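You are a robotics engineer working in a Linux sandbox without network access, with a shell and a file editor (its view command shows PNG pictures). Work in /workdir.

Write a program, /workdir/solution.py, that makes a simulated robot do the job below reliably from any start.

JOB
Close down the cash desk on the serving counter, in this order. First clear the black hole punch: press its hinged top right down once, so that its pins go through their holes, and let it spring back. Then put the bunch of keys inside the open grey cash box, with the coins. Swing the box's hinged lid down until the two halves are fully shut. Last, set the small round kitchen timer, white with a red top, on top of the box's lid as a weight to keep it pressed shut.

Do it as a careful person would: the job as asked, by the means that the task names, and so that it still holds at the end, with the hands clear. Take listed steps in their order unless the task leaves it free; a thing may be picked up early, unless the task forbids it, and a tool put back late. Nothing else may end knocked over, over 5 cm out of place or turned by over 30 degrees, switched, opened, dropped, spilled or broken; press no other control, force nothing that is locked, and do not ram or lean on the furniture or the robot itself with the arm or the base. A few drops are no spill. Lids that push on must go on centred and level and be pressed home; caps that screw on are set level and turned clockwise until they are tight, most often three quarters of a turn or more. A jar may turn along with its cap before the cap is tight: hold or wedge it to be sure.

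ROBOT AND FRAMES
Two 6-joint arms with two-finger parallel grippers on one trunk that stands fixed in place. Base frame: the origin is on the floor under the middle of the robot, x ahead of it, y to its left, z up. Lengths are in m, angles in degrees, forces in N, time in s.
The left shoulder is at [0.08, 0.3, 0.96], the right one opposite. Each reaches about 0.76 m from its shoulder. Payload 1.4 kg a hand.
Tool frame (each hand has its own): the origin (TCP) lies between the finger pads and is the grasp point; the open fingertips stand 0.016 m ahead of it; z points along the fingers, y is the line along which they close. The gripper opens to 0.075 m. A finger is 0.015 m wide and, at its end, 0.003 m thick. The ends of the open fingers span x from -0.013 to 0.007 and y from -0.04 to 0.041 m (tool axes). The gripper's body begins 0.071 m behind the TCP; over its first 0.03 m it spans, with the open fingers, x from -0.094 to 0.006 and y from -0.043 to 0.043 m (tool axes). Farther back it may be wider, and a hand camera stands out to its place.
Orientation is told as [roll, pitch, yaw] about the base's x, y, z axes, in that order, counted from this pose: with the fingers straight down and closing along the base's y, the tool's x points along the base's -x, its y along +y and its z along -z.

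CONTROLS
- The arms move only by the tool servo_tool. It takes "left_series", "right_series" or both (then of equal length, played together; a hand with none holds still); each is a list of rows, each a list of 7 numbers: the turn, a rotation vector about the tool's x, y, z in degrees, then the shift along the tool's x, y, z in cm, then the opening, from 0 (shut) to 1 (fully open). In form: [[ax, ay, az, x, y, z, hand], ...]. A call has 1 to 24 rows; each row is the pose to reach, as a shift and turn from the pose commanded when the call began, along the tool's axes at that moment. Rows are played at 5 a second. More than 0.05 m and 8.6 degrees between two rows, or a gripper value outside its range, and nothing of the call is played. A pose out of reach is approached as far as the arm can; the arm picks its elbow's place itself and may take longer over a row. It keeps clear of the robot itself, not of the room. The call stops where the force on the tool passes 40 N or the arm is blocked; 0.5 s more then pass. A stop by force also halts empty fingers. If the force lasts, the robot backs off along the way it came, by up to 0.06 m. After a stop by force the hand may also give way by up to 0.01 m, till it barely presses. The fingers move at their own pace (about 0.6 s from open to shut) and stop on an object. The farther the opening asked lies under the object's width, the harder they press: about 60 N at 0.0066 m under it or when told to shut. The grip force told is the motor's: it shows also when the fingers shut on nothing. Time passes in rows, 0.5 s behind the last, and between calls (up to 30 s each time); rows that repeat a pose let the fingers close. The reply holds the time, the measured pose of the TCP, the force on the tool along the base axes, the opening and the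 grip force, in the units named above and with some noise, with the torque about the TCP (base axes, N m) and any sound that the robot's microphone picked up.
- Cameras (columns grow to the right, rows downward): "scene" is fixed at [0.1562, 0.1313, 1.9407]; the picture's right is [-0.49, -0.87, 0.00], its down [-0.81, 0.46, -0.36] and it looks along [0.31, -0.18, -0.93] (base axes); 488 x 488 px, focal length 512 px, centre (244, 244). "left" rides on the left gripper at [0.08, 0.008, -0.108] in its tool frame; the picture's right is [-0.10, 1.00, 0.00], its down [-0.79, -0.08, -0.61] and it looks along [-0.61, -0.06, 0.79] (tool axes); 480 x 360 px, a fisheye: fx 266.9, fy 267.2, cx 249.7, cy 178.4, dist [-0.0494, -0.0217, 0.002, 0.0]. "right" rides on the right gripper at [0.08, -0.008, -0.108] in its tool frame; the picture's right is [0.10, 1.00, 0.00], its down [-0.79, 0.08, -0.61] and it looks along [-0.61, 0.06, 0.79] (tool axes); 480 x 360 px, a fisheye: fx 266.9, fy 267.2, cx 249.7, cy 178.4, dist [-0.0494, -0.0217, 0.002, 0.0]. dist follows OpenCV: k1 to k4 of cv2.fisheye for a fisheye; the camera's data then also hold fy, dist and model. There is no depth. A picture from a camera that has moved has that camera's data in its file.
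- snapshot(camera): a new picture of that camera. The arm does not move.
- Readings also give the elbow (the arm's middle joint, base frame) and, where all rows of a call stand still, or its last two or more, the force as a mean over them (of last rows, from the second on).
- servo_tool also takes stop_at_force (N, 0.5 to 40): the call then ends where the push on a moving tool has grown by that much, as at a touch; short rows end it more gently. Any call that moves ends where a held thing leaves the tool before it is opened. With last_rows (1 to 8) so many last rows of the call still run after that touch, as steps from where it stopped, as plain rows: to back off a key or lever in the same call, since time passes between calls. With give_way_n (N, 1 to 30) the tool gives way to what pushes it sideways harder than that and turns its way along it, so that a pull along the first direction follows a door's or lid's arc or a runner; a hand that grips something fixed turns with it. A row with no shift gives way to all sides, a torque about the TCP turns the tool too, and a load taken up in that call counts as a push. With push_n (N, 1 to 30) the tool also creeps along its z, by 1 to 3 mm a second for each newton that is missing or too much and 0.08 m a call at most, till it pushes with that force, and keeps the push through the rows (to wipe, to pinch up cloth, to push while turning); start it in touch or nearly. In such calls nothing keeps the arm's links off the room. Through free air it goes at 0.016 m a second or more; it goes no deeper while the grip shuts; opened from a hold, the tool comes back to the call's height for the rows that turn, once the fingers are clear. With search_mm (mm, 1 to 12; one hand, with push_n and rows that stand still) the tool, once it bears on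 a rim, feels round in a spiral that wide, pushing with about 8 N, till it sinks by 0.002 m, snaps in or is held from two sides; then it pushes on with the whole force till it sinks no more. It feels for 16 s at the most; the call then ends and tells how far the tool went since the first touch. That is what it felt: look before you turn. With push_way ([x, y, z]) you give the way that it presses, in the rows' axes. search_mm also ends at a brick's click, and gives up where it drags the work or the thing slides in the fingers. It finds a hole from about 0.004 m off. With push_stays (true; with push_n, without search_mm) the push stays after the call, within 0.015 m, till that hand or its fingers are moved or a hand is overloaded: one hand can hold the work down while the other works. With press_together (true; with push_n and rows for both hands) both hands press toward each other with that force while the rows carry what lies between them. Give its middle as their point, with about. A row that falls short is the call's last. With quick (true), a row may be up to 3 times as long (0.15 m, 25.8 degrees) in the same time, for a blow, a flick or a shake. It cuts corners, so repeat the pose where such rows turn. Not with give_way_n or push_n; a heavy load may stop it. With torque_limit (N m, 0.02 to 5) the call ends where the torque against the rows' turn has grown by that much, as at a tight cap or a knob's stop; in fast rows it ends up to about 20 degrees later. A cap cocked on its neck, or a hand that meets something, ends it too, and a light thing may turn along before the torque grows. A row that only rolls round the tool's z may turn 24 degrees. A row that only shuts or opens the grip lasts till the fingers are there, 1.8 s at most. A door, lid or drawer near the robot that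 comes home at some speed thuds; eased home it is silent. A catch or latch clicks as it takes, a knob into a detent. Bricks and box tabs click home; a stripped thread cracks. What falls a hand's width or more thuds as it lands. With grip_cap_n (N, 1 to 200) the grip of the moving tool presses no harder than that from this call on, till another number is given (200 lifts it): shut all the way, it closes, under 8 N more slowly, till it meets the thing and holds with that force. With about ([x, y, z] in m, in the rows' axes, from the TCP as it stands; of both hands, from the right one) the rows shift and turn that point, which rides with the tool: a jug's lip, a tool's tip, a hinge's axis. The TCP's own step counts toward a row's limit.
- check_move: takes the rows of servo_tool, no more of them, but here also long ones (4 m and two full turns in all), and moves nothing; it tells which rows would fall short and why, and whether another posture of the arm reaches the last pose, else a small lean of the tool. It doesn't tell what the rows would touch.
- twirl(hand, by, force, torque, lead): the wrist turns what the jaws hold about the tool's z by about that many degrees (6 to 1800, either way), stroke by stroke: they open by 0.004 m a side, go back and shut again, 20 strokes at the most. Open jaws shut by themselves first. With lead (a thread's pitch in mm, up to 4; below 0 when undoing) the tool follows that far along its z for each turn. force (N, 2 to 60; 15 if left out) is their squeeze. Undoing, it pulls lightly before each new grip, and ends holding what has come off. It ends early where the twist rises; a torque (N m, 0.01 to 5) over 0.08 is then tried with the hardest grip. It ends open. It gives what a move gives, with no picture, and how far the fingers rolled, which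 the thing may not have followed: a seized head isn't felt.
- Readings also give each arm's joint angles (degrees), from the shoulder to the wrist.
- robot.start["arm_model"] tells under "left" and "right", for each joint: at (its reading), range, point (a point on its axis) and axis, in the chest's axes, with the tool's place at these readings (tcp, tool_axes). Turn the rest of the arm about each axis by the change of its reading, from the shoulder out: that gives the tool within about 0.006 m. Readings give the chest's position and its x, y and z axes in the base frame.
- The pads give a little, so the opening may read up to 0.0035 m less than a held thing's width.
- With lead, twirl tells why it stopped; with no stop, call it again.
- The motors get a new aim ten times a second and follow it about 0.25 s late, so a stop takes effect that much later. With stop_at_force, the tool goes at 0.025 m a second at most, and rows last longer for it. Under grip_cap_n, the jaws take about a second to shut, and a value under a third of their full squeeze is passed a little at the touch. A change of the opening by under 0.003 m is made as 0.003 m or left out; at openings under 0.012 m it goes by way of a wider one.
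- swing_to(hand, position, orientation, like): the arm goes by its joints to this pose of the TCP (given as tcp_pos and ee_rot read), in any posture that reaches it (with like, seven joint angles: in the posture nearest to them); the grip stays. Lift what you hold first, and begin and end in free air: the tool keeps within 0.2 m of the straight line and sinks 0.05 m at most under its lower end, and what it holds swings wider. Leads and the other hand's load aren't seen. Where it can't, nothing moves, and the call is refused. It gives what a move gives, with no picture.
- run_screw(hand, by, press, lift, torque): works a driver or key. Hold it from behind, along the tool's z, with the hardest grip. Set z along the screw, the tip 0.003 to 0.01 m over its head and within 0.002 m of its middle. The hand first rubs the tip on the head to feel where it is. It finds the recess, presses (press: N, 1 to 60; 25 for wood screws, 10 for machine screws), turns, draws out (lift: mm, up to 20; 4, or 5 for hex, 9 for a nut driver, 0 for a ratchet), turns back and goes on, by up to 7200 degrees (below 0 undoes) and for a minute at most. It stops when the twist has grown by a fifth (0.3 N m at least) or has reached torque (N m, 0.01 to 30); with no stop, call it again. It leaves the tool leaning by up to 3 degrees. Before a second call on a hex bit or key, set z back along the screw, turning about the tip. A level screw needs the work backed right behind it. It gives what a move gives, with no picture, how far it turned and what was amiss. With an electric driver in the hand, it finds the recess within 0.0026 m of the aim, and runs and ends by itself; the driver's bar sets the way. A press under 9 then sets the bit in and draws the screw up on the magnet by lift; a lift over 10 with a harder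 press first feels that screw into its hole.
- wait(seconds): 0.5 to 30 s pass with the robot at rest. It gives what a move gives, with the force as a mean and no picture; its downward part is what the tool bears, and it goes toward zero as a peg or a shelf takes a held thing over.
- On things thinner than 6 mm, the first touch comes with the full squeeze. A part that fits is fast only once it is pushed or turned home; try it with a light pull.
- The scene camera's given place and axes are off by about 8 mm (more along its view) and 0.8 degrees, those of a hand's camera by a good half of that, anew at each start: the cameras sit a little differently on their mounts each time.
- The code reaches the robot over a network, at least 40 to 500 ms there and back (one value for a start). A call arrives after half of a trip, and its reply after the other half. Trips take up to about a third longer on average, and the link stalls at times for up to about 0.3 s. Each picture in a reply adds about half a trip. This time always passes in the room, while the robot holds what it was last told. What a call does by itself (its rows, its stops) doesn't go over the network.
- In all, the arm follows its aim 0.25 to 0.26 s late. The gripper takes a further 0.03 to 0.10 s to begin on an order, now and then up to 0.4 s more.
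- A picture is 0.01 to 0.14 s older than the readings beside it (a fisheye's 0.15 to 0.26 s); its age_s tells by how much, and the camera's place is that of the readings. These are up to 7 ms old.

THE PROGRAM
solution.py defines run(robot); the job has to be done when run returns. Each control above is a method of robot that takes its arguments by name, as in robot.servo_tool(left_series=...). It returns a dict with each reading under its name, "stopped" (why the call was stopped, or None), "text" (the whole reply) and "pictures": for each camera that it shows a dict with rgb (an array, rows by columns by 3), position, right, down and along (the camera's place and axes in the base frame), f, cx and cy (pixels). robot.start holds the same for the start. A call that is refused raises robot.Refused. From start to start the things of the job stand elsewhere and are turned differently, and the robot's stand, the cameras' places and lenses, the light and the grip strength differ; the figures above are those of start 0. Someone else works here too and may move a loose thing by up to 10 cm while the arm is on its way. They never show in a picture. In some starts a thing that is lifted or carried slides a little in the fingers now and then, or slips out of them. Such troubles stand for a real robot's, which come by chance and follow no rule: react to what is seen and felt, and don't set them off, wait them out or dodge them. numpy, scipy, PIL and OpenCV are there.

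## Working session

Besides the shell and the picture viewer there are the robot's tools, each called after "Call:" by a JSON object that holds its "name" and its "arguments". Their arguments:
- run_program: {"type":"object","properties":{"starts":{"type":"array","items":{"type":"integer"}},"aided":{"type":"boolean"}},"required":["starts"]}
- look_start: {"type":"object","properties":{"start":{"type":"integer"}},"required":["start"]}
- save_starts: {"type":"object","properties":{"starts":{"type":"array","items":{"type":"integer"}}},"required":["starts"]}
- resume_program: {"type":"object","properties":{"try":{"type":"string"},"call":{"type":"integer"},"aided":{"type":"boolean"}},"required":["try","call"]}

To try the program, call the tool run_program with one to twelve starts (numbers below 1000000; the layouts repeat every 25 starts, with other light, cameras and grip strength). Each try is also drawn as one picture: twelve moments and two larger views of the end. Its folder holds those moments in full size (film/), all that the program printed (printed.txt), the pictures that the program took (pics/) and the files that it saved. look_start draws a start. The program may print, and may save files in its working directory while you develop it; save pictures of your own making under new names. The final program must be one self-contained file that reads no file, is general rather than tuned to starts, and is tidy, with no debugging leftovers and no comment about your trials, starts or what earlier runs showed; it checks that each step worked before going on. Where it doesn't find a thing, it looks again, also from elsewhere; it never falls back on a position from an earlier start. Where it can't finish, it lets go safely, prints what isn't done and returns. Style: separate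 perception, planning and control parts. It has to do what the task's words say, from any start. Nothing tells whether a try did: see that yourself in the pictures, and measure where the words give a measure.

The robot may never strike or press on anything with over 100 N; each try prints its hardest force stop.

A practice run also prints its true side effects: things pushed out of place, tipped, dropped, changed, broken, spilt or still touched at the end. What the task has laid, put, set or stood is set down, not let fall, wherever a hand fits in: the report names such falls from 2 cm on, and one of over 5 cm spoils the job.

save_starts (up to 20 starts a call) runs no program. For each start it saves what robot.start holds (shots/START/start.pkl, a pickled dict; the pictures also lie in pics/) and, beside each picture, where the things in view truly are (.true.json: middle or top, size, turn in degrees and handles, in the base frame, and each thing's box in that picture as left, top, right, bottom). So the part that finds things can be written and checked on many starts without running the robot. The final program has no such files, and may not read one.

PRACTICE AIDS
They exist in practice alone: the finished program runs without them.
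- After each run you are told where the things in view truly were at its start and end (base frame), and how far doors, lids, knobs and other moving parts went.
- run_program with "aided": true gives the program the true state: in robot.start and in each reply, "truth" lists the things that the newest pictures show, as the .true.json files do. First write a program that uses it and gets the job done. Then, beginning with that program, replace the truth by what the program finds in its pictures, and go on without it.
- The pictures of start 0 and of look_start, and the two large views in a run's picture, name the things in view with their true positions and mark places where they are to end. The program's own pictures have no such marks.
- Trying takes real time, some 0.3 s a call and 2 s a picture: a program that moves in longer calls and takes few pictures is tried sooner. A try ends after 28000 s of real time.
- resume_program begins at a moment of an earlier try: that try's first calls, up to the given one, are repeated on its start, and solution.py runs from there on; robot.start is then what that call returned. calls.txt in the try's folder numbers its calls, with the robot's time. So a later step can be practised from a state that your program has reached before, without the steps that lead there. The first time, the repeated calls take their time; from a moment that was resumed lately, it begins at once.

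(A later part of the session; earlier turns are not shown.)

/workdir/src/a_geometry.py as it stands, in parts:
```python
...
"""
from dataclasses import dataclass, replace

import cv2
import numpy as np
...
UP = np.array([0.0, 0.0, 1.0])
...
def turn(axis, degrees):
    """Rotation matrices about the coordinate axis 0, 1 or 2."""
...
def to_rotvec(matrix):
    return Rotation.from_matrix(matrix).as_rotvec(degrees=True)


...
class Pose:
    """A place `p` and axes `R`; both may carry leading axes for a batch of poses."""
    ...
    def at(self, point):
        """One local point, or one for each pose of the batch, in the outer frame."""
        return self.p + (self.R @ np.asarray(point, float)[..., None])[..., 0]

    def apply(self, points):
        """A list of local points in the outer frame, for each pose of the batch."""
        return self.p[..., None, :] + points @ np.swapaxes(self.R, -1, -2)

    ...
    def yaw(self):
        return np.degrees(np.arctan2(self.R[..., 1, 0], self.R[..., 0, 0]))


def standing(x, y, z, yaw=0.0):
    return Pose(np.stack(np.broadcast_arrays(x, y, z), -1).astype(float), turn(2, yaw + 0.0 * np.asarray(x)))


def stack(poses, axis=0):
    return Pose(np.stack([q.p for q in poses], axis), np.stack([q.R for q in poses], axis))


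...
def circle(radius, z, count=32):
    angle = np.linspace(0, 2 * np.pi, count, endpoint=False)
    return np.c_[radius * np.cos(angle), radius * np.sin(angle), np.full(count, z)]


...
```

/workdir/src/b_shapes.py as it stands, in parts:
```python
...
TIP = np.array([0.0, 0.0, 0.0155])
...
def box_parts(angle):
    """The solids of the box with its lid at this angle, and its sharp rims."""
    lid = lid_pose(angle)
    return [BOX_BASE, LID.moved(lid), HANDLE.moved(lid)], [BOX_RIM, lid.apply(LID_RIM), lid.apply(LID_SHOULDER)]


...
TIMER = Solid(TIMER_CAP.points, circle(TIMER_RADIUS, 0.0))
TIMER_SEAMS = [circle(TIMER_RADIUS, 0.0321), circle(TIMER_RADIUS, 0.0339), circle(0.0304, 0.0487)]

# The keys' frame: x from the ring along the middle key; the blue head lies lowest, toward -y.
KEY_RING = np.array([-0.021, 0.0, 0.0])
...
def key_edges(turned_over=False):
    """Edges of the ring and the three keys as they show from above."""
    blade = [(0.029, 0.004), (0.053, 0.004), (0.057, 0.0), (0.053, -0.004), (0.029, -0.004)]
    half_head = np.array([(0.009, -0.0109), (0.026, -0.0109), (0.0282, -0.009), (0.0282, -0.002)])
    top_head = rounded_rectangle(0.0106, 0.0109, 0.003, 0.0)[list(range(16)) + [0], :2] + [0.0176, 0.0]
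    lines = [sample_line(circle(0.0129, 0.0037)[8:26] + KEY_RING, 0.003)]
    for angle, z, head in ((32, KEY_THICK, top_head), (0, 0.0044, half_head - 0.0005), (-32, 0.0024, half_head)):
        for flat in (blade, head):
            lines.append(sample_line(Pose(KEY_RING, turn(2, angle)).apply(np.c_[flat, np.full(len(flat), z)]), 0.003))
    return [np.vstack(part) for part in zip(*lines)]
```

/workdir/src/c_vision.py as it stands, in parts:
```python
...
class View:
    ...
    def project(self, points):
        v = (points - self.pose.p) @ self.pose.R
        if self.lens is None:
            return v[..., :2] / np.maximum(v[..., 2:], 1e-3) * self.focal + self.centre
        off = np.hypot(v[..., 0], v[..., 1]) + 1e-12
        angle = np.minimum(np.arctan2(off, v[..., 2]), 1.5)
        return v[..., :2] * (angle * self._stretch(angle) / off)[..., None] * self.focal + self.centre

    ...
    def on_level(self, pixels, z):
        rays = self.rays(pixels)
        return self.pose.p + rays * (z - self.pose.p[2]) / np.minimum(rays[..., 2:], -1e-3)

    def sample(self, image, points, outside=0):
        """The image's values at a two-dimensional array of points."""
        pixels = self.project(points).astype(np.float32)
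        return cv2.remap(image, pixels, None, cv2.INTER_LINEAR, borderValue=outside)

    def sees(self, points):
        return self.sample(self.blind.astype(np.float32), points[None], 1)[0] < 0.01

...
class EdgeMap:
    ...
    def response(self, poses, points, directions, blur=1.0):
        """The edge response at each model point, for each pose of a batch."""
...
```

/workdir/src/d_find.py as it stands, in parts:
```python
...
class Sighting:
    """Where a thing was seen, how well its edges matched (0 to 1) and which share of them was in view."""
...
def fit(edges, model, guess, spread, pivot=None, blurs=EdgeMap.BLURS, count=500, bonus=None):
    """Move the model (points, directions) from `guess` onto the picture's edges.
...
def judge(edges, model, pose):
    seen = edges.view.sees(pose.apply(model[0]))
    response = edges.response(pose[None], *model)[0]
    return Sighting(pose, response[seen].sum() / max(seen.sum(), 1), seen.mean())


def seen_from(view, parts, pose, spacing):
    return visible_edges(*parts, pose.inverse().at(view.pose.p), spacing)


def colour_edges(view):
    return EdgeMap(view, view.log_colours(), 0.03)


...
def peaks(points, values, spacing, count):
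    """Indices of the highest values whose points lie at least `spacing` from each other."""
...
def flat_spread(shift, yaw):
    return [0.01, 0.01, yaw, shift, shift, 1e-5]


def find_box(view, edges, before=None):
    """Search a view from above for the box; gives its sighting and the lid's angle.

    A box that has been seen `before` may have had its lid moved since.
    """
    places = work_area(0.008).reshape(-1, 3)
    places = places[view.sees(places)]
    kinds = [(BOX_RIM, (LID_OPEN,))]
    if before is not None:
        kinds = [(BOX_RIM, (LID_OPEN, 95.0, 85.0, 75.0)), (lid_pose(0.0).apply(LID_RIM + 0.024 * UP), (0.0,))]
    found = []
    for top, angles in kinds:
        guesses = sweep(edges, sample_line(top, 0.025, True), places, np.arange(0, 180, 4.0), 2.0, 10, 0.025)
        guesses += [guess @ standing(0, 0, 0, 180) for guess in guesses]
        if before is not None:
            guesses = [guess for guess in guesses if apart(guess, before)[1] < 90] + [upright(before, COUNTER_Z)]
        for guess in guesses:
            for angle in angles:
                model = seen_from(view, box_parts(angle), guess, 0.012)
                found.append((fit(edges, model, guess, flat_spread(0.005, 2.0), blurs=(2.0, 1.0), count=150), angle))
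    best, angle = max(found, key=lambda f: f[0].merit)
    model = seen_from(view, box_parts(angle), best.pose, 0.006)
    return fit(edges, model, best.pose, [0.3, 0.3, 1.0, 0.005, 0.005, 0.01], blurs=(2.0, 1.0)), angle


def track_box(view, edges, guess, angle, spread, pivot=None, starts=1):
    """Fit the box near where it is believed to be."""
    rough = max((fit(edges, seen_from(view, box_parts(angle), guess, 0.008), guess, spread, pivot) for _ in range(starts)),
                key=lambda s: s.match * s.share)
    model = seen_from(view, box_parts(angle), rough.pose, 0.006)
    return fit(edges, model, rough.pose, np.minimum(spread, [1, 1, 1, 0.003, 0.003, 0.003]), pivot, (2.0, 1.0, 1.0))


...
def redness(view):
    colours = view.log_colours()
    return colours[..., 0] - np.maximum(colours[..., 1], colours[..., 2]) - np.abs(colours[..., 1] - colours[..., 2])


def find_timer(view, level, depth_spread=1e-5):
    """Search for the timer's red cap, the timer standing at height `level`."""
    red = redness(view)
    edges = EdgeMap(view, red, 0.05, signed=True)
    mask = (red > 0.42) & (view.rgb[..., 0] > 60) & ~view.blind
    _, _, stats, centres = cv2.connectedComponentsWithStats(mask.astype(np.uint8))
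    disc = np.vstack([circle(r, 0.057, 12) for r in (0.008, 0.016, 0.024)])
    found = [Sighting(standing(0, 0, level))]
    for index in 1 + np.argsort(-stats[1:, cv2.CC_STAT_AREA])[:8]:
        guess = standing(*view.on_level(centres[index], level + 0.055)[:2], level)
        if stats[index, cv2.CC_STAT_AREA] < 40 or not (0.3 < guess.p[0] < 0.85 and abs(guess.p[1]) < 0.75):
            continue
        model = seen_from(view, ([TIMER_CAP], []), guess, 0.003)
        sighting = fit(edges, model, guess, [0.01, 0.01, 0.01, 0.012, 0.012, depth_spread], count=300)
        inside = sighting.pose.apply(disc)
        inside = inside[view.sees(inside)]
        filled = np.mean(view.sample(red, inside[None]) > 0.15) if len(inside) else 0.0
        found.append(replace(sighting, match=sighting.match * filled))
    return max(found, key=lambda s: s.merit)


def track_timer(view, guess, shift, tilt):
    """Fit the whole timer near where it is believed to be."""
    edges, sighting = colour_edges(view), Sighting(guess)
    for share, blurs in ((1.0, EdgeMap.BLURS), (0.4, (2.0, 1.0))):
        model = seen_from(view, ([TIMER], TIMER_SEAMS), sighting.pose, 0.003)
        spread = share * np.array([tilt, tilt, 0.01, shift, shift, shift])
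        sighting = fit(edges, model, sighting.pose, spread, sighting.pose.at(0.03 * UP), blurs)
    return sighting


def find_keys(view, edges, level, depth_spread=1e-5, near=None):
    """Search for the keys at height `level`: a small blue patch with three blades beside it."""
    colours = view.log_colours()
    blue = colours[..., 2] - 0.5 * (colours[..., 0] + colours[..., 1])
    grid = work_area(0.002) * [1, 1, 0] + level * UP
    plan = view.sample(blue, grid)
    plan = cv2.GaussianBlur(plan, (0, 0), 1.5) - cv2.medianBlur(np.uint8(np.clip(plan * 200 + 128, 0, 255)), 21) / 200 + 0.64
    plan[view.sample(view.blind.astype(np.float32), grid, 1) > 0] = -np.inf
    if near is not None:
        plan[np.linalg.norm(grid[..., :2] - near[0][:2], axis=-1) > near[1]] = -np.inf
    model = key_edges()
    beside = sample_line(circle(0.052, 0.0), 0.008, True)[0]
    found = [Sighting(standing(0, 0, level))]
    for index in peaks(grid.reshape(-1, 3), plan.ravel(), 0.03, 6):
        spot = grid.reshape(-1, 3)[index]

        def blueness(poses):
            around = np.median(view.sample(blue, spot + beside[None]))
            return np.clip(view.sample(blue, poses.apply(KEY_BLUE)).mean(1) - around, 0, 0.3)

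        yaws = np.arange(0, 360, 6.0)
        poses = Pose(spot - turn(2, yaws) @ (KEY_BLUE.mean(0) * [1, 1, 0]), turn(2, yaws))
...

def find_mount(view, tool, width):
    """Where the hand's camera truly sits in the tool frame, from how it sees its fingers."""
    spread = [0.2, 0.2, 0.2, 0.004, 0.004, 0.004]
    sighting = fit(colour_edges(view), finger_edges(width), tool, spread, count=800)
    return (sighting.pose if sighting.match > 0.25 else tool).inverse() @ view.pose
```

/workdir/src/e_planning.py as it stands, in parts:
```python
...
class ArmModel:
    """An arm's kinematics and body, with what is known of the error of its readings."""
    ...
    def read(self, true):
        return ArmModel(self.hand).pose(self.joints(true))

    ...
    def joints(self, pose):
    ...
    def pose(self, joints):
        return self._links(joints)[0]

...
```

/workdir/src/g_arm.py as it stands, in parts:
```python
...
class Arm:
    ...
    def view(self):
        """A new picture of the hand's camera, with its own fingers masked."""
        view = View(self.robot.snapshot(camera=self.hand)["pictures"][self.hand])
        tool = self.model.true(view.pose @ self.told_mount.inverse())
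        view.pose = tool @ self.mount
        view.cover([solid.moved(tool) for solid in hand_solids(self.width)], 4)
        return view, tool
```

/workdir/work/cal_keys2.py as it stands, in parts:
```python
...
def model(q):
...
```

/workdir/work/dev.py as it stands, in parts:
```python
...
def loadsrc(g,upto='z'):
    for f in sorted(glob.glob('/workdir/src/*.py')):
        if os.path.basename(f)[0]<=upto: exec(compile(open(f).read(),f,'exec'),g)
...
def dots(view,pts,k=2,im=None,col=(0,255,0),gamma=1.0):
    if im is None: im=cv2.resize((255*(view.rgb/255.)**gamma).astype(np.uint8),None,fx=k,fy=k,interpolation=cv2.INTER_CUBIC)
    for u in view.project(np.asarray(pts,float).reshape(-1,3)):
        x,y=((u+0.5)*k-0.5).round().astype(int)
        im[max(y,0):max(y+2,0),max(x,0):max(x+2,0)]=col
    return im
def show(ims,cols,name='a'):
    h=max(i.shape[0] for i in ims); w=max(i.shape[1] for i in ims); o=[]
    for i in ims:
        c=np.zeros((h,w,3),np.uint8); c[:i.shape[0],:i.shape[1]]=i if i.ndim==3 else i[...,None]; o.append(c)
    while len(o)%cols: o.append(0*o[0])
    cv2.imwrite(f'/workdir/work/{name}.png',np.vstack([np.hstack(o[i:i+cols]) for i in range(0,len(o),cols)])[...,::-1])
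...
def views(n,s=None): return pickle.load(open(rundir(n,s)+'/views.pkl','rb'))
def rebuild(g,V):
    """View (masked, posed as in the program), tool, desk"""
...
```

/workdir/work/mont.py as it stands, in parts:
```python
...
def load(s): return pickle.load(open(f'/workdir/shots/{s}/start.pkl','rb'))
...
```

```bash
cd /workdir/work; cat > t_k.py <<'EOF'
from dev import *; loadsrc(globals(),'f')
ims=[]
for s,n in ((16,60),(16,93),(16,121),(3,51),(3,102),(14,56),(14,109),(2,77)):
    W=[W for W in views(13,s) if W['n']==n][0]
    v,t,d=rebuild(globals(),W)
    c=v.project(t.at(TIP)).astype(int)
    im=v.rgb[max(c[1]-90,0):c[1]+60,c[0]-80:c[0]+80][::-1,::-1]
    ims.append(cv2.resize((255*(im/255.)**.7).astype(np.uint8),None,fx=2.5,fy=2.5,interpolation=cv2.INTER_CUBIC))
V=[W for W in views(12,3) if W['n']>111]
for W in V[:1]:
    v,t,d=rebuild(globals(),W); c=v.project(np.array([.589,-.594,.88])).astype(int)
    ims.append(cv2.resize(v.rgb[c[1]-30:c[1]+30,c[0]-32:c[0]+32],None,fx=6,fy=6,interpolation=cv2.INTER_CUBIC))
k=0
for W in V[1:]:
    v,t,d=rebuild(globals(),W); p=np.array([.589,-.594,.88])
    if W['cam']!='scene' and v.sees(p[None])[0] and k<3:
        c=v.project(p).astype(int); k+=1
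        ims.append(cv2.resize(v.rgb[max(c[1]-45,0):c[1]+45,max(c[0]-50,0):c[0]+50][::-1,::-1],None,fx=4,fy=4,interpolation=cv2.INTER_CUBIC))
show(ims,4)
EOF
OMP_NUM_THREADS=1 python3 t_k.py
cat > t_lag.py <<'EOF'
from dev import *; loadsrc(globals(),'f')
np.set_printoptions(precision=2,suppress=True,linewidth=200)
rows=[]
for d in sys.argv[1:]:
  for f in glob.glob(f'/workdir/runs/{d}_start*/moves.pkl'):
    M=pickle.load(open(f,'rb')); prev={}
    for m in M:
        A=ArmModel(m['hand']); aims=stack([Pose(*m['first'])]+[Pose(*q) for q in m['aims']]); qa=A.joints(aims); qr=A.joints(Pose(*m['read']))
        # last significant direction of each joint
        sg=np.zeros(6)
        for j in range(6):
            dq=qa[-1,j]-qa[:,j]; k=np.flatnonzero(np.abs(dq)>3)
            if len(k): sg[j]=np.sign(dq[k[-1]])
        if m['ok'] and m['read'][0][2]>.93: rows.append((f,qa[-1]-qr,sg,qa[-1],1000*(aims[-1].p-m['read'][0]),aims[-1].p))
E=np.array([r[1] for r in rows]); S=np.array([r[2] for r in rows]); P=np.array([r[4] for r in rows])
print(len(E))
for j in range(6):
    print(j,[(s,(S[:,j]==s).sum(),round(np.median(E[S[:,j]==s,j]),2),round(E[S[:,j]==s,j].std(),2)) for s in (-1,1)])
k=np.abs(S[:,1:4]).sum(1)>=2
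print(np.percentile(P[k],[2,10,50,90,98],axis=0))
EOF
OMP_NUM_THREADS=1 python3 t_lag.py 013
```

```text
174
0 [(-1, np.int64(37), np.float64(-0.22), np.float64(0.32)), (1, np.int64(43), np.float64(0.2), np.float64(0.21))]
1 [(-1, np.int64(52), np.float64(-0.33), np.float64(1.75)), (1, np.int64(74), np.float64(1.0), np.float64(2.02))]
2 [(-1, np.int64(99), np.float64(-1.0), np.float64(3.07)), (1, np.int64(42), np.float64(0.15), np.float64(1.98))]
3 [(-1, np.int64(54), np.float64(-0.19), np.float64(2.84)), (1, np.int64(83), np.float64(0.58), np.float64(3.16))]
4 [(-1, np.int64(39), np.float64(-0.35), np.float64(0.5)), (1, np.int64(37), np.float64(0.33), np.float64(0.56))]
5 [(-1, np.int64(42), np.float64(-0.36), np.float64(0.25)), (1, np.int64(47), np.float64(0.29), np.float64(0.21))]
[[-19.05  -3.43 -20.78]
 [ -3.64  -1.78 -18.03]
 [  0.48   0.5   -0.54]
 [  2.89   3.86   7.7 ]
 [  4.49  10.02  14.58]]
```

View /workdir/work/a.png

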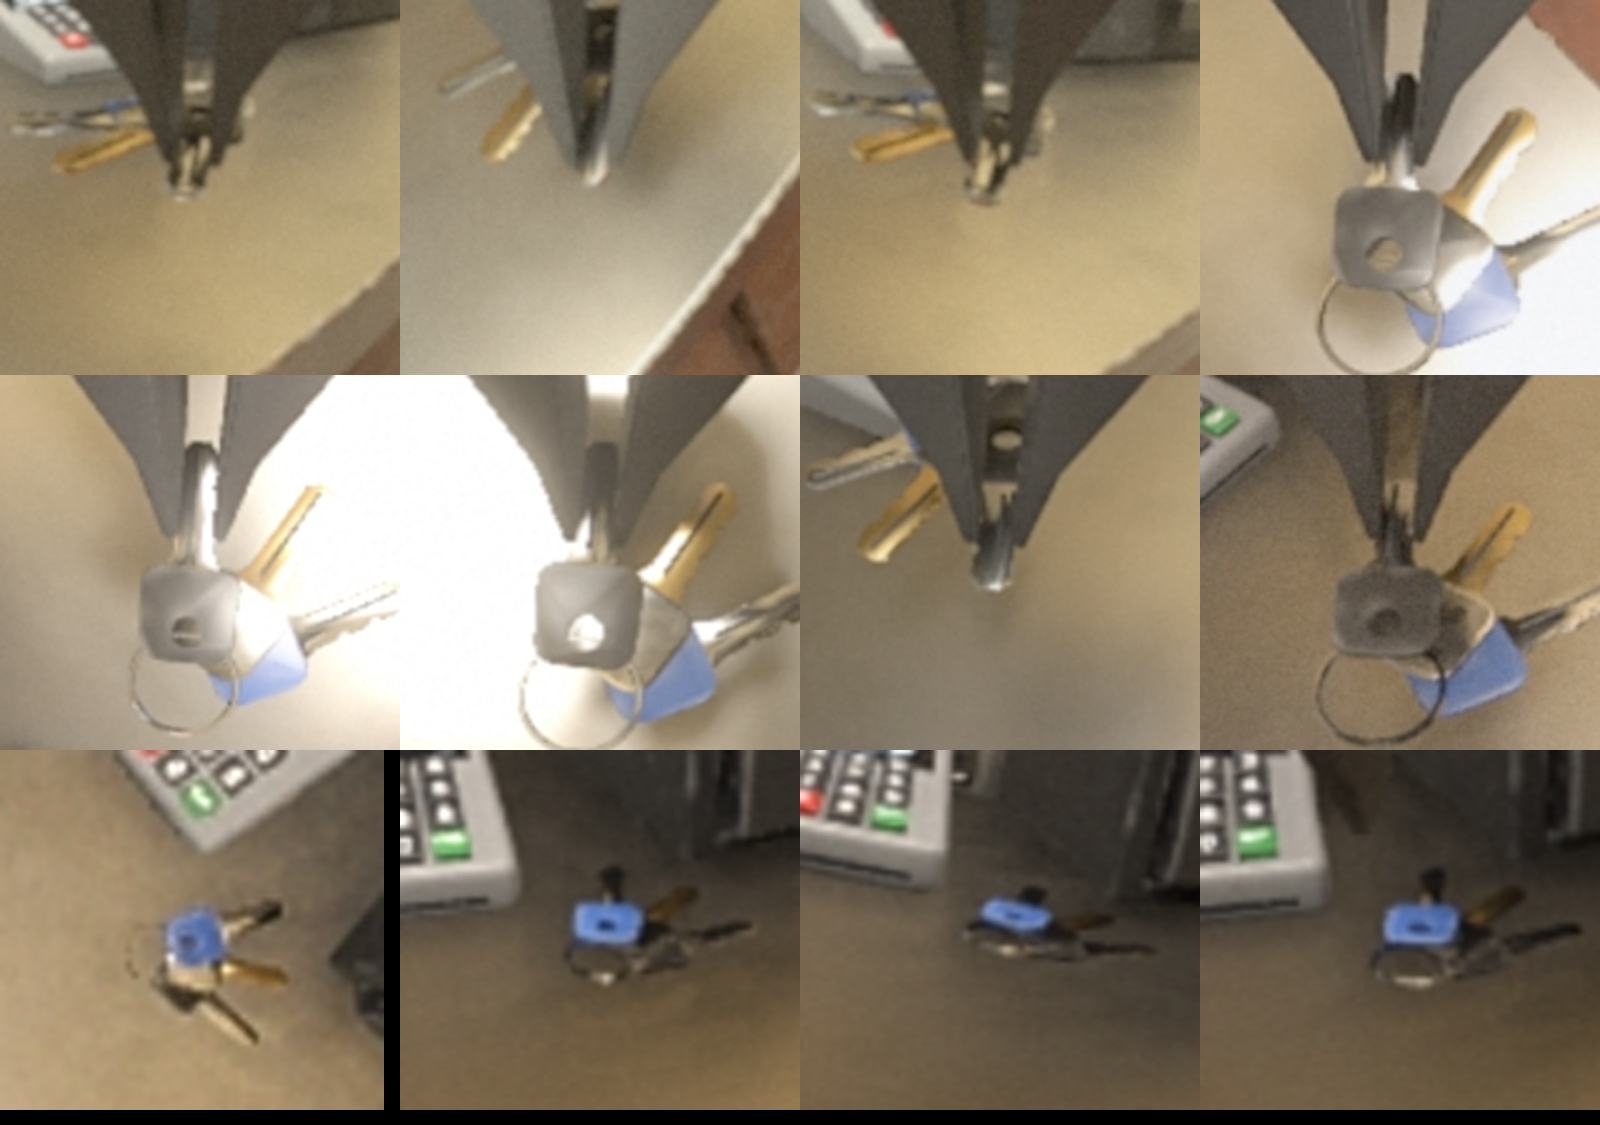

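```bash
cd /workdir/work; cat > t_lag.py <<'EOF'
from dev import *; loadsrc(globals(),'f')
np.set_printoptions(precision=2,suppress=True,linewidth=200)
allr=[]
for d in sys.argv[1:]:
  for f in sorted(glob.glob(f'/workdir/runs/{d}_start*/moves.pkl')):
    M=pickle.load(open(f,'rb')); rows=[]
    for m in M:
        if len(m['aims'])<3 or np.abs(m['aims'][-1][0]-m['aims'][-2][0]).max()>1e-9: continue
        A=ArmModel(m['hand']); aims=stack([Pose(*m['first'])]+[Pose(*q) for q in m['aims']]); qa=A.joints(aims); qr=A.joints(Pose(*m['read']))
        sg=np.zeros(6)
        for j in range(6):
            dq=qa[-1,j]-qa[:,j]; k=np.flatnonzero(np.abs(dq)>3)
            if len(k): sg[j]=np.sign(dq[k[-1]])
        if m['ok'] and m['read'][0][2]>.93 and np.abs(qa[-1]-qr).max()<4: rows.append((qa[-1]-qr,sg,1000*(aims[-1].p-m['read'][0]),m['hand']=='left'))
    E,S,P,L=(np.array(x) for x in zip(*rows)); allr+=rows
    print(f[14:28],len(E),*[np.array([np.median(E[S[:,j]==s,j]) for j in range(6)]) for s in (-1,1)])
E,S,P,L=(np.array(x) for x in zip(*allr))
for s in (-1,1): print(s,np.array([[np.median(E[S[:,j]==s,j]),E[S[:,j]==s,j].std()] for j in range(6)]).T)
print(np.percentile(P,[1,10,50,90,99],axis=0))
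EOF
OMP_NUM_THREADS=1 python3 t_lag.py 013 2>/dev/null; cd ..; for s in 9 14; do sed -n '/STEP clear/,$p' runs/012_start$s/log.txt | sed 's/ \+/ /g' | grep -v -E 'see punch|see timer|sink' | cut -c1-110 | head -42 | tail -n +$([ $s = 9 ] && echo 27 || echo 4) | head -22; done; grep sink runs/012_start9/log.txt | head -17 | tail -9 | sed 's/ \+/ /g'
```

```text
013_start14/mo 17 [-0.31 -0.28 -0.23  0.66 -0.27 -0.17] [0.08 0.38 0.03 0.13 0.38 0.22]
013_start16/mo 29 [-0.22 -0.36 -0.6  -0.2  -0.39 -0.42] [0.2  0.6  0.09 0.42 0.27 0.24]
013_start2/mov 24 [-0.22 -0.43 -0.57 -0.37 -0.31 -0.38] [0.21 0.72 0.41 0.23 0.38 0.36]
013_start3/mov 21 [-0.21 -0.43 -0.37 -0.48 -0.28 -0.25] [0.22 0.44 0.25 0.41 0.25 0.29]
-1 [[-0.22 -0.37 -0.56 -0.3  -0.32 -0.37]
 [ 0.19  0.37  0.6   0.65  0.22  0.19]]
1 [[0.2  0.58 0.24 0.32 0.33 0.29]
 [0.14 0.35 0.71 0.28 0.16 0.21]]
[[-3.68 -3.59 -4.8 ]
 [-1.98 -1.97 -3.4 ]
 [ 0.31  0.19 -0.39]
 [ 2.96  1.38  5.65]
 [ 5.2   2.25 10.3 ]]
[112] straddle [-1.6 1. -0.3] 0.3479
[114] grip 0.0496
[118] see box [576.3 -65.4 881.5] 62.3 match 0.48 share 0.55
[126] release 0.0496
[129] see keys [576.5 -87.2 883.1] -120.1 match 0.44 share 1.00
[129] STEP swing_lid
[129] plan box right cost 3.3 [-12.4 23.1 115. -33.3 61.5 -45.7]
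[133] see box [592.6 -66.8 889.2] 60.9 match 0.35 share 0.63
[133] TROUBLE the box is not where it was
[137] see box [578.9 -68.5 877.9] 61.5 match 0.62 share 1.00
[137] lid 105
[137] see keys [723.4 379. 880. ] -14.7 match 0.23 share 1.00
[137] see keys [576.3 -89. 884. ] -118.7 match 0.36 share 1.00
[137] plan box right cost 3.3 [-12.7 23. 115.1 -33.4 61.4 -45.8]
[140] see box [589. -64. 887.7] 61.3 match 0.33 share 0.66
[140] TROUBLE the box is not where it was
[41] STEP stow_keys
[41] plan keys right cost 4.9 [-11.2 49.9 56.8 52.1 33.9 48.4]
[46] see keys [ 603. -325.7 881.3] 55.2 match 0.39 share 1.00
[46] plan keys right cost 5.0 [-10.4 51.4 54.2 53.4 34. 48.7]
[48] see keys [ 602.3 -326.2 882. ] 55.9 match 0.41 share 1.00
[52] see keys [ 602.5 -327.4 882.7] 55.5 match 0.46 share 1.00
[60] see keys [ 600.2 -331.3 884.3] 56.4 match 0.42 share 0.96
[60] straddle [ 4.5 -0.8 0.3] 1.181
[63] see keys [ 600.3 -331.9 884.3] 55.1 match 0.43 share 1.00
[69] see keys [ 599.6 -332.6 884.2] 55.6 match 0.41 share 0.97
[69] straddle [ 0.9 -0.6 0.3] 0.5823
[71] grip 0.0429
[72] TROUBLE the fingers missed the keys' heads
[76] see box [ 528.1 -107.6 872.6] 96.4 match 0.61 share 1.00
[76] lid 0
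[78] see keys [ 611.3 -325.5 879.8] 74.8 match 0.33 share 1.00
[78] TROUBLE no hand can get at the keys
[81] see box [ 527.7 -107.8 874.4] 96.3 match 0.61 share 1.00
[81] lid 0
[84] see keys [ 610.8 -323.1 877.4] 68.7 match 0.41 share 0.91
[84] TROUBLE no hand can get at the keys
[88] see box [ 527.7 -107.8 874.4] 96.3 match 0.61 share 1.00
[40] sink below 11.7 lag 44.4 [ 1.4 -0.3 14.2] [-8.3 0.1]
[41] sink below 14.6 lag 50.5 [-0.9 0.2 14.9] [-8.1 0.5]
[42] sink below 17.3 lag 56.8 [-3. 1.3 18.5] [-8. 0.9]
[43] sink below 19.6 lag 63.5 [-5.2 0. 18.9] [-8.1 0.4]
[44] sink below 22.1 lag 70.0 [-4.1 -0.1 20.9] [-8.1 -0.2]
[45] sink below 24.6 lag 76.5 [-8.3 1. 23.4] [-7.7 0.9]
[46] sink below 29.7 lag 80.4 [-8.1 0.9 24.9] [-9.8 0.2]
[47] sink below 30.4 lag 88.7 [-10.3 1.5 27.8] [-9.2 1.3]
[48] sink below 31.2 lag 96.9 [-11.3 1. 26.6] [-15.6 1.9]
```

```bash
cd /workdir/work; cat > t_k.py <<'EOF'
from dev import *; loadsrc(globals(),'f')
np.set_printoptions(precision=1,suppress=True,linewidth=200)
ims=[]
for s,n in ((9,133),(9,140)):
    W=[W for W in views(12,s) if W['n']==n][0]
    v,t,d=rebuild(globals(),W); e=colour_edges(v)
    for sp in ([0.7, 0.7, 1.2, 0.005, 0.005, 0.005],[2,2,2,.008,.008,.008]):
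        r=track_box(v,e,d.box,105,sp,t.p,starts=3); print(r.match,r.share,1000*(r.pose.p-d.box.p),to_rotvec(r.pose.R@d.box.R.T))
        m=seen_from(v,box_parts(105),r.pose,.004)
        im=dots(v,r.pose.apply(m[0]),gamma=.7)
        ims.append(im[::-1,::-1])
show(ims[:2],2)
EOF
OMP_NUM_THREADS=1 python3 t_k.py; grep cal ../runs/012_start9/log.txt
```

```text
0.35158873705974114 0.6338912133891214 [16.1 -1.5  9.2] [-0.2 -2.4 -1.4]
0.3542787925745562 0.6297071129707112 [15.9 -1.9  8.9] [-0.3 -2.4 -1.4]
0.32704062978173515 0.6569037656903766 [9.9 4.9 7.3] [-0.4 -2.  -0.1]
0.33329315674610627 0.6540880503144654 [9.8 3.7 7.3] [-0.3 -2.1 -0.2]
[6]   cal left match 0.47 share 0.94 misfit 0.2 [582.  -73.1] [-0.5  0.3 -0.  -0.5 -0.9 -1.9]
[9]   cal left match 0.46 share 0.95 misfit 0.5 [582.3 -73.2] [-0.4  0.5 -0.  -0.6 -1.2 -2.2]
[12]   cal left match 0.48 share 0.94 misfit 0.6 [580.  -71.8] [-0.1 -0.   0.2 -0.2 -1.7 -2.5]
[17]   cal right match 0.50 share 0.97 misfit 0.6 [578.8 -68.2] [-0.4  0.2 -0.   1.1 -0.1 -0.2]
[19]   cal right match 0.47 share 0.92 misfit 1.1 [578.  -68.5] [-0.3  0.1  0.1  1.2  0.2  0.1]
[22]   cal right match 0.54 share 0.84 misfit 1.3 [578.5 -68.3] [-0.2  0.2  0.2  0.8  0.1 -0.2]
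```

View /workdir/work/a.png

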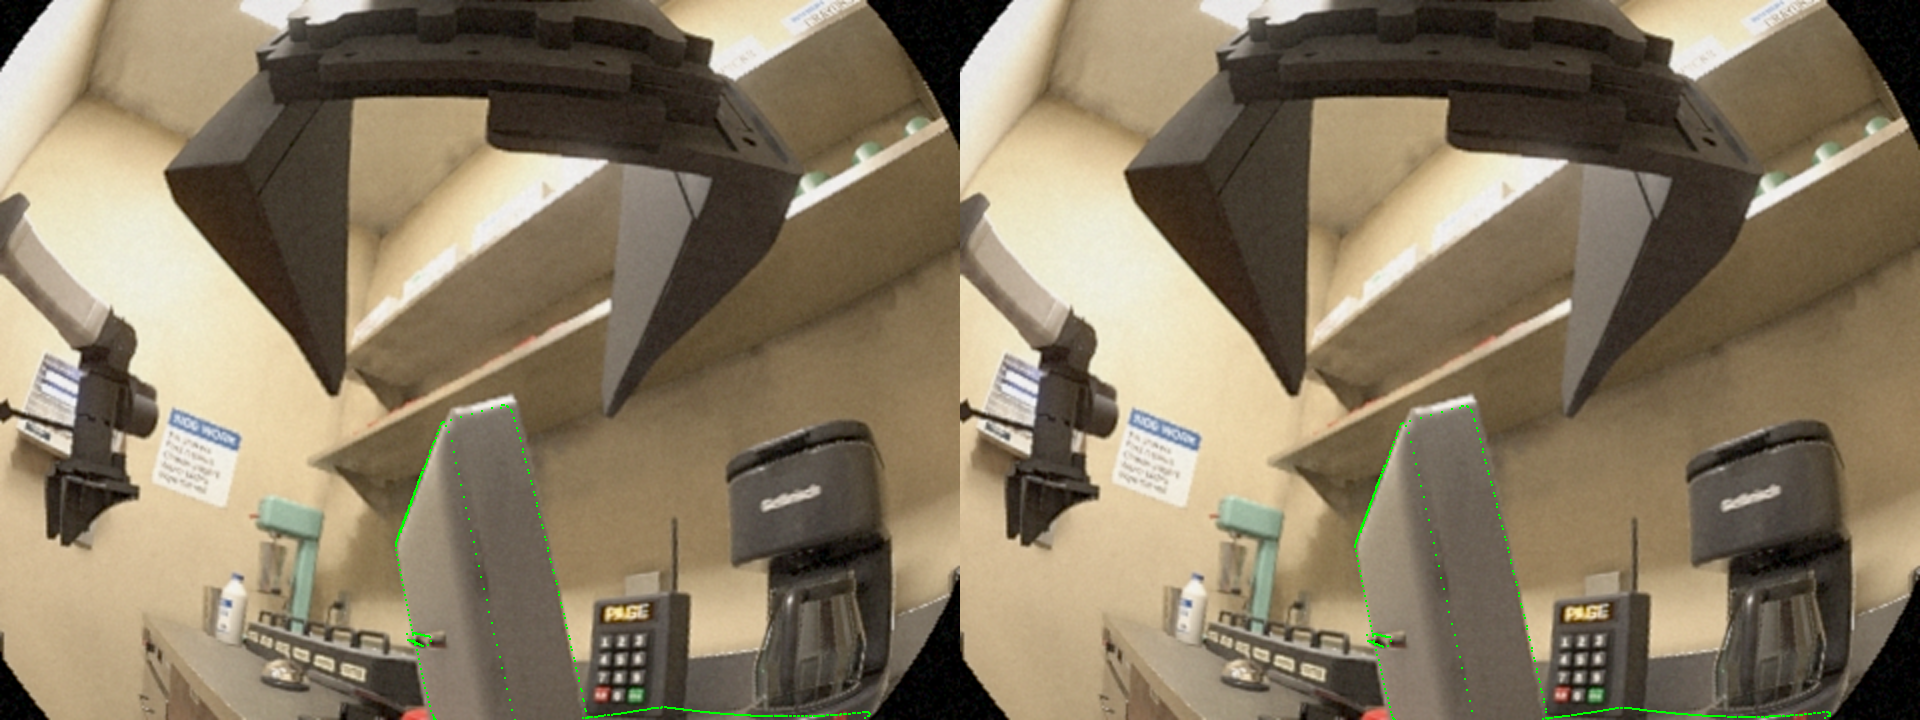

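```bash
cd /workdir; python3 - <<'EOF'
def sub(f,a,b,n=1):
    s=open(f).read(); assert s.count(a)>=1,(f,a); open(f,'w').write(s.replace(a,b) if n==0 else s.replace(a,b,n))
def cut(f,a,b,new):
    s=open(f).read(); i=s.index(a); j=s.index(b,i) if b else len(s); open(f,'w').write(s[:i]+new+s[j:])
cut('src/b_shapes.py',"# The keys' frame",'    """Edges of the ring','''# The keys' frame: x from the ring along the middle key; the uppermost key lies toward +y.
KEY_RING = np.array([-0.021, 0.0, 0.0])
KEY_THICK = 0.0066
KEY_BLADE = Pose(KEY_RING, turn(2, 32)) @ standing(0.041, 0, 0)
KEY_BLADE_WIDTH = 0.008
KEY_OUTLINE = np.vstack([circle(0.036, z, 12) for z in (0.0, KEY_THICK)])
# Points on the blue head, which is the lowest or, with the bunch turned over, the uppermost.
KEY_BLUE = (np.array([[-0.006, -0.018, 0.002], [-0.0105, -0.015, 0.002], [-0.0015, -0.014, 0.002]]),
            np.array([[-0.005, 0.017, KEY_THICK], [0.001, 0.008, KEY_THICK], [-0.006, 0.002, KEY_THICK]]))


def key_edges():
''')
sub('src/b_shapes.py','''TIMER_SEAMS =''','''TIMER_CAP_SIDE = circle(0.0295, 0.0522, 24)
TIMER_SEAMS =''')
cut('src/d_find.py','    for index in peaks(grid.reshape(-1, 3), plan.ravel(), 0.03, 6):','def find_mount','''    yaws = turn(2, np.arange(0, 360, 6.0))
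    for spot, head in product(grid.reshape(-1, 3)[peaks(grid.reshape(-1, 3), plan.ravel(), 0.03, 6)], KEY_BLUE):
        around = np.median(view.sample(blue, spot + beside[None]))

        def blueness(poses):
            return np.clip(view.sample(blue, poses.apply(head)).mean(1) - around, 0, 0.3)

        middle = view.on_level(view.project(spot), level + head[0, 2])
        poses = Pose(middle - yaws @ head.mean(0), yaws)
        blurs = (4.0, 2.0, 1.0) if np.linalg.norm(spot - view.pose.p) < 0.001 * view.focal[0] else (2.0, 1.0, 1.0)
        rough = edges.response(poses, *model, blurs[0]).mean(1)
        for i in peaks(poses.R[:, 0], rough, 0.3, 3):
            sighting = fit(edges, model, poses[i], [0.01, 0.01, 6.0, 0.003, 0.003, depth_spread],
                           blurs=blurs, count=250, bonus=blueness)
            crossed = judge(edges, (model[0], np.cross(model[1], UP)), sighting.pose).match
            found.append(replace(sighting, match=sighting.match - crossed + 0.5 * blueness(sighting.pose[None])[0]))
        if found[-1].merit > 0.4:
            break
    return max(found, key=lambda s: s.merit)


''')
sub('src/d_find.py','''        if found[-1].merit > 0.4:
            break
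''','')
sub('src/d_find.py',', depth_spread=1e-5, near=None):',', depth_spread=1e-5):')
sub('src/d_find.py','''    if near is not None:
        plan[np.linalg.norm(grid[..., :2] - near[0][:2], axis=-1) > near[1]] = -np.inf
''','')
sub('src/a_geometry.py','from dataclasses import dataclass, replace\n','from dataclasses import dataclass, replace\nfrom itertools import product\n')
sub('src/d_find.py','''sighting.pose.at(0.03 * UP), blurs)
    return sighting
''','''sighting.pose.at(0.03 * UP), blurs)
    cap = sighting.pose.apply(TIMER_CAP_SIDE)
    near_side = cap[np.argsort(np.linalg.norm(cap - view.pose.p, axis=1))[:5]]
    return sighting if np.median(view.sample(redness(view), near_side[None])) > 0.15 else Sighting(guess)
''')
sub('src/d_find.py','''                found.append((fit(edges, model, guess, flat_spread(0.005, 2.0), blurs=(2.0, 1.0), count=150), angle))
    best, angle = max(found, key=lambda f: f[0].merit)
''','''                sighting = fit(edges, model, guess, flat_spread(0.005, 2.0), blurs=(2.0, 1.0), count=150)
                found.append(((sighting.match - 0.25) * sighting.share * len(model[0]), sighting, angle))
    _, best, angle = max(found, key=lambda f: f[0])
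''')
EOF
cd work; cat t_scene.py; cat > t_lidstate.py <<'EOF'
from dev import *; loadsrc(globals(),'f')
for n,s in [(12,s) for s in (0,5,14,9,2,7,3)]+[(13,14),(13,2)]:
    V=[W for W in views(n,s) if W['cam']=='scene']
    for W in (V[1:3]+V[-1:] if len(V)>3 else V[1:]):
        v,t,d=rebuild(globals(),W); e=colour_edges(v); t0=time.time()
        b,a=find_box(v,e,d.box)
        k=find_keys(v,e,.88)
        print(n,s,W['n'],a,f'{b.match:.2f} {time.time()-t0:.1f}s keys {k.merit:.2f}',(1000*k.pose.p).round(),k.pose.yaw.round())
EOF
OMP_NUM_THREADS=1 python3 t_lidstate.py
```

```text
from t_plan import *
# scene finders on saved starts, arms masked at their start poses
for s in map(int,sys.argv[1:]):
    S=start(s); v=View(S['pictures']['scene']); D=desk_of(s)
    for h in SIDES:
        R=Rotation.from_euler('xyz',S[h+'_ee_rot'],degrees=True).as_matrix()@FINGERS_DOWN; P=Pose(np.array(S[h+'_tcp_pos']),R)
        v.cover([x.moved(P) for x in hand_solids(.075)],3); v.cover_balls(*A[h].balls(P))
    t=time.time(); E=colour_edges(v); b,_=find_box(v,E); fix=D.box@b.pose.inverse(); v.pose=fix@v.pose
    kin=find_keys(v,E,.884)
    v.cover([p.moved(D.box) for p in box_parts(105)[0]],1)
    o=f'{s:2d} box {b.merit:.2f} {1000*np.linalg.norm(b.pose.p-D.box.p):.0f} {(b.pose.yaw-D.box.yaw+180)%360-180:.0f}'
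    for n,k in (('punch',find_punch(v)),('timer',find_timer(v,.88)),('keys',find_keys(v,E,.88)),('keys',kin)):
        T=getattr(D,n); o+=f' | {n} {k.merit:.2f} '+('?' if T is None else f'{1000*np.linalg.norm(k.pose.p-T.p):.0f}')
    print(o,D.over_box(kin.pose,0),f'{time.time()-t:.1f}s',flush=True)
12 0 95 0.0 0.55 7.4s keys 0.23 [ 339. -424.  880.] 68.0
12 0 106 0.0 0.55 7.1s keys 0.22 [ 339. -424.  880.] 68.0
12 0 166 0.0 0.50 7.1s keys 0.22 [ 339. -424.  880.] 68.0
12 5 93 0.0 0.55 6.7s keys 0.21 [382. -33. 880.] -122.0
12 5 124 0.0 0.50 6.8s keys 0.24 [ 359. -469.  880.] -137.0
12 14 76 0.0 0.61 6.8s keys 0.46 [ 606. -331.  880.] 73.0
12 14 81 0.0 0.61 7.0s keys 0.47 [ 607. -331.  880.] 73.0
12 14 102 0.0 0.59 6.8s keys 0.47 [ 607. -331.  880.] 73.0
12 9 54 105.0 0.62 7.0s keys 0.42 [ 539. -365.  880.] 136.0
12 9 98 105.0 0.63 6.6s keys 0.41 [ 537. -357.  880.] 158.0
12 9 165 105.0 0.63 6.6s keys 0.37 [576. -89. 880.] -119.0
12 2 70 0.0 0.58 6.4s keys 0.35 [ 526. -185.  880.] -13.0
12 2 90 0.0 0.55 6.5s keys 0.16 [429. 564. 880.] -111.0
12 2 123 0.0 0.53 6.6s keys 0.17 [ 489. -119.  880.] -54.0
12 7 80 105.0 0.55 7.3s keys 0.38 [ 549. -396.  880.] -171.0
12 7 151 0.0 0.59 7.0s keys 0.20 [412. 419. 880.] -74.0
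12 7 182 0.0 0.58 7.3s keys 0.20 [412. 419. 880.] -74.0
12 3 70 105.0 0.50 7.7s keys 0.39 [ 520. -499.  880.] -158.0
12 3 90 105.0 0.51 7.7s keys 0.42 [ 516. -483.  880.] -160.0
12 3 176 105.0 0.50 7.4s keys 0.39 [ 583. -603.  880.] -59.0
13 14 34 0.0 0.62 7.0s keys 0.48 [ 581. -399.  880.] 78.0
13 2 32 105.0 0.59 6.7s keys 0.43 [ 554. -359.  880.] -97.0
13 2 39 0.0 0.58 6.5s keys 0.43 [ 554. -359.  880.] -97.0
13 2 56 0.0 0.58 6.8s keys 0.43 [ 554. -359.  880.] -97.0
```

```bash
cd /workdir/work; cat > t_k.py <<'EOF'
from dev import *; loadsrc(globals(),'f')
ims=[]
for n,s,k in ((12,14,76),(12,2,70),(12,2,90),(12,0,95)):
    W=[W for W in views(n,s) if W['n']==k][0]
    v,t,d=rebuild(globals(),W); e=colour_edges(v); c=v.project(d.box.p).astype(int)*4
    ims.append(dots(v,np.zeros((0,3)),4)[c[1]-300:c[1]+300,c[0]-300:c[0]+300])
    for a in (105,0):
        m=seen_from(v,box_parts(a),d.box,.006); r=fit(e,m,d.box,[0.3, 0.3, 1.0, 0.005, 0.005, 0.003],blurs=(2.,1.)); print(k,a,r.match,len(m[0]))
        ims.append(dots(v,r.pose.apply(m[0]),4)[c[1]-300:c[1]+300,c[0]-300:c[0]+300])
ims=[cv2.resize(i,None,fx=.55,fy=.55,interpolation=cv2.INTER_AREA) for i in ims]
show(ims,6)
EOF
OMP_NUM_THREADS=1 python3 t_k.py
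```

```text
76 105 0.5996027407438859 598
76 0 0.6052018754404404 643
70 105 0.5896787818564796 599
70 0 0.5717858235166061 637
90 105 0.32115287971815004 599
90 0 0.5265066964285714 637
95 105 0.15148993099437041 612
95 0 0.22216343700437619 532
```

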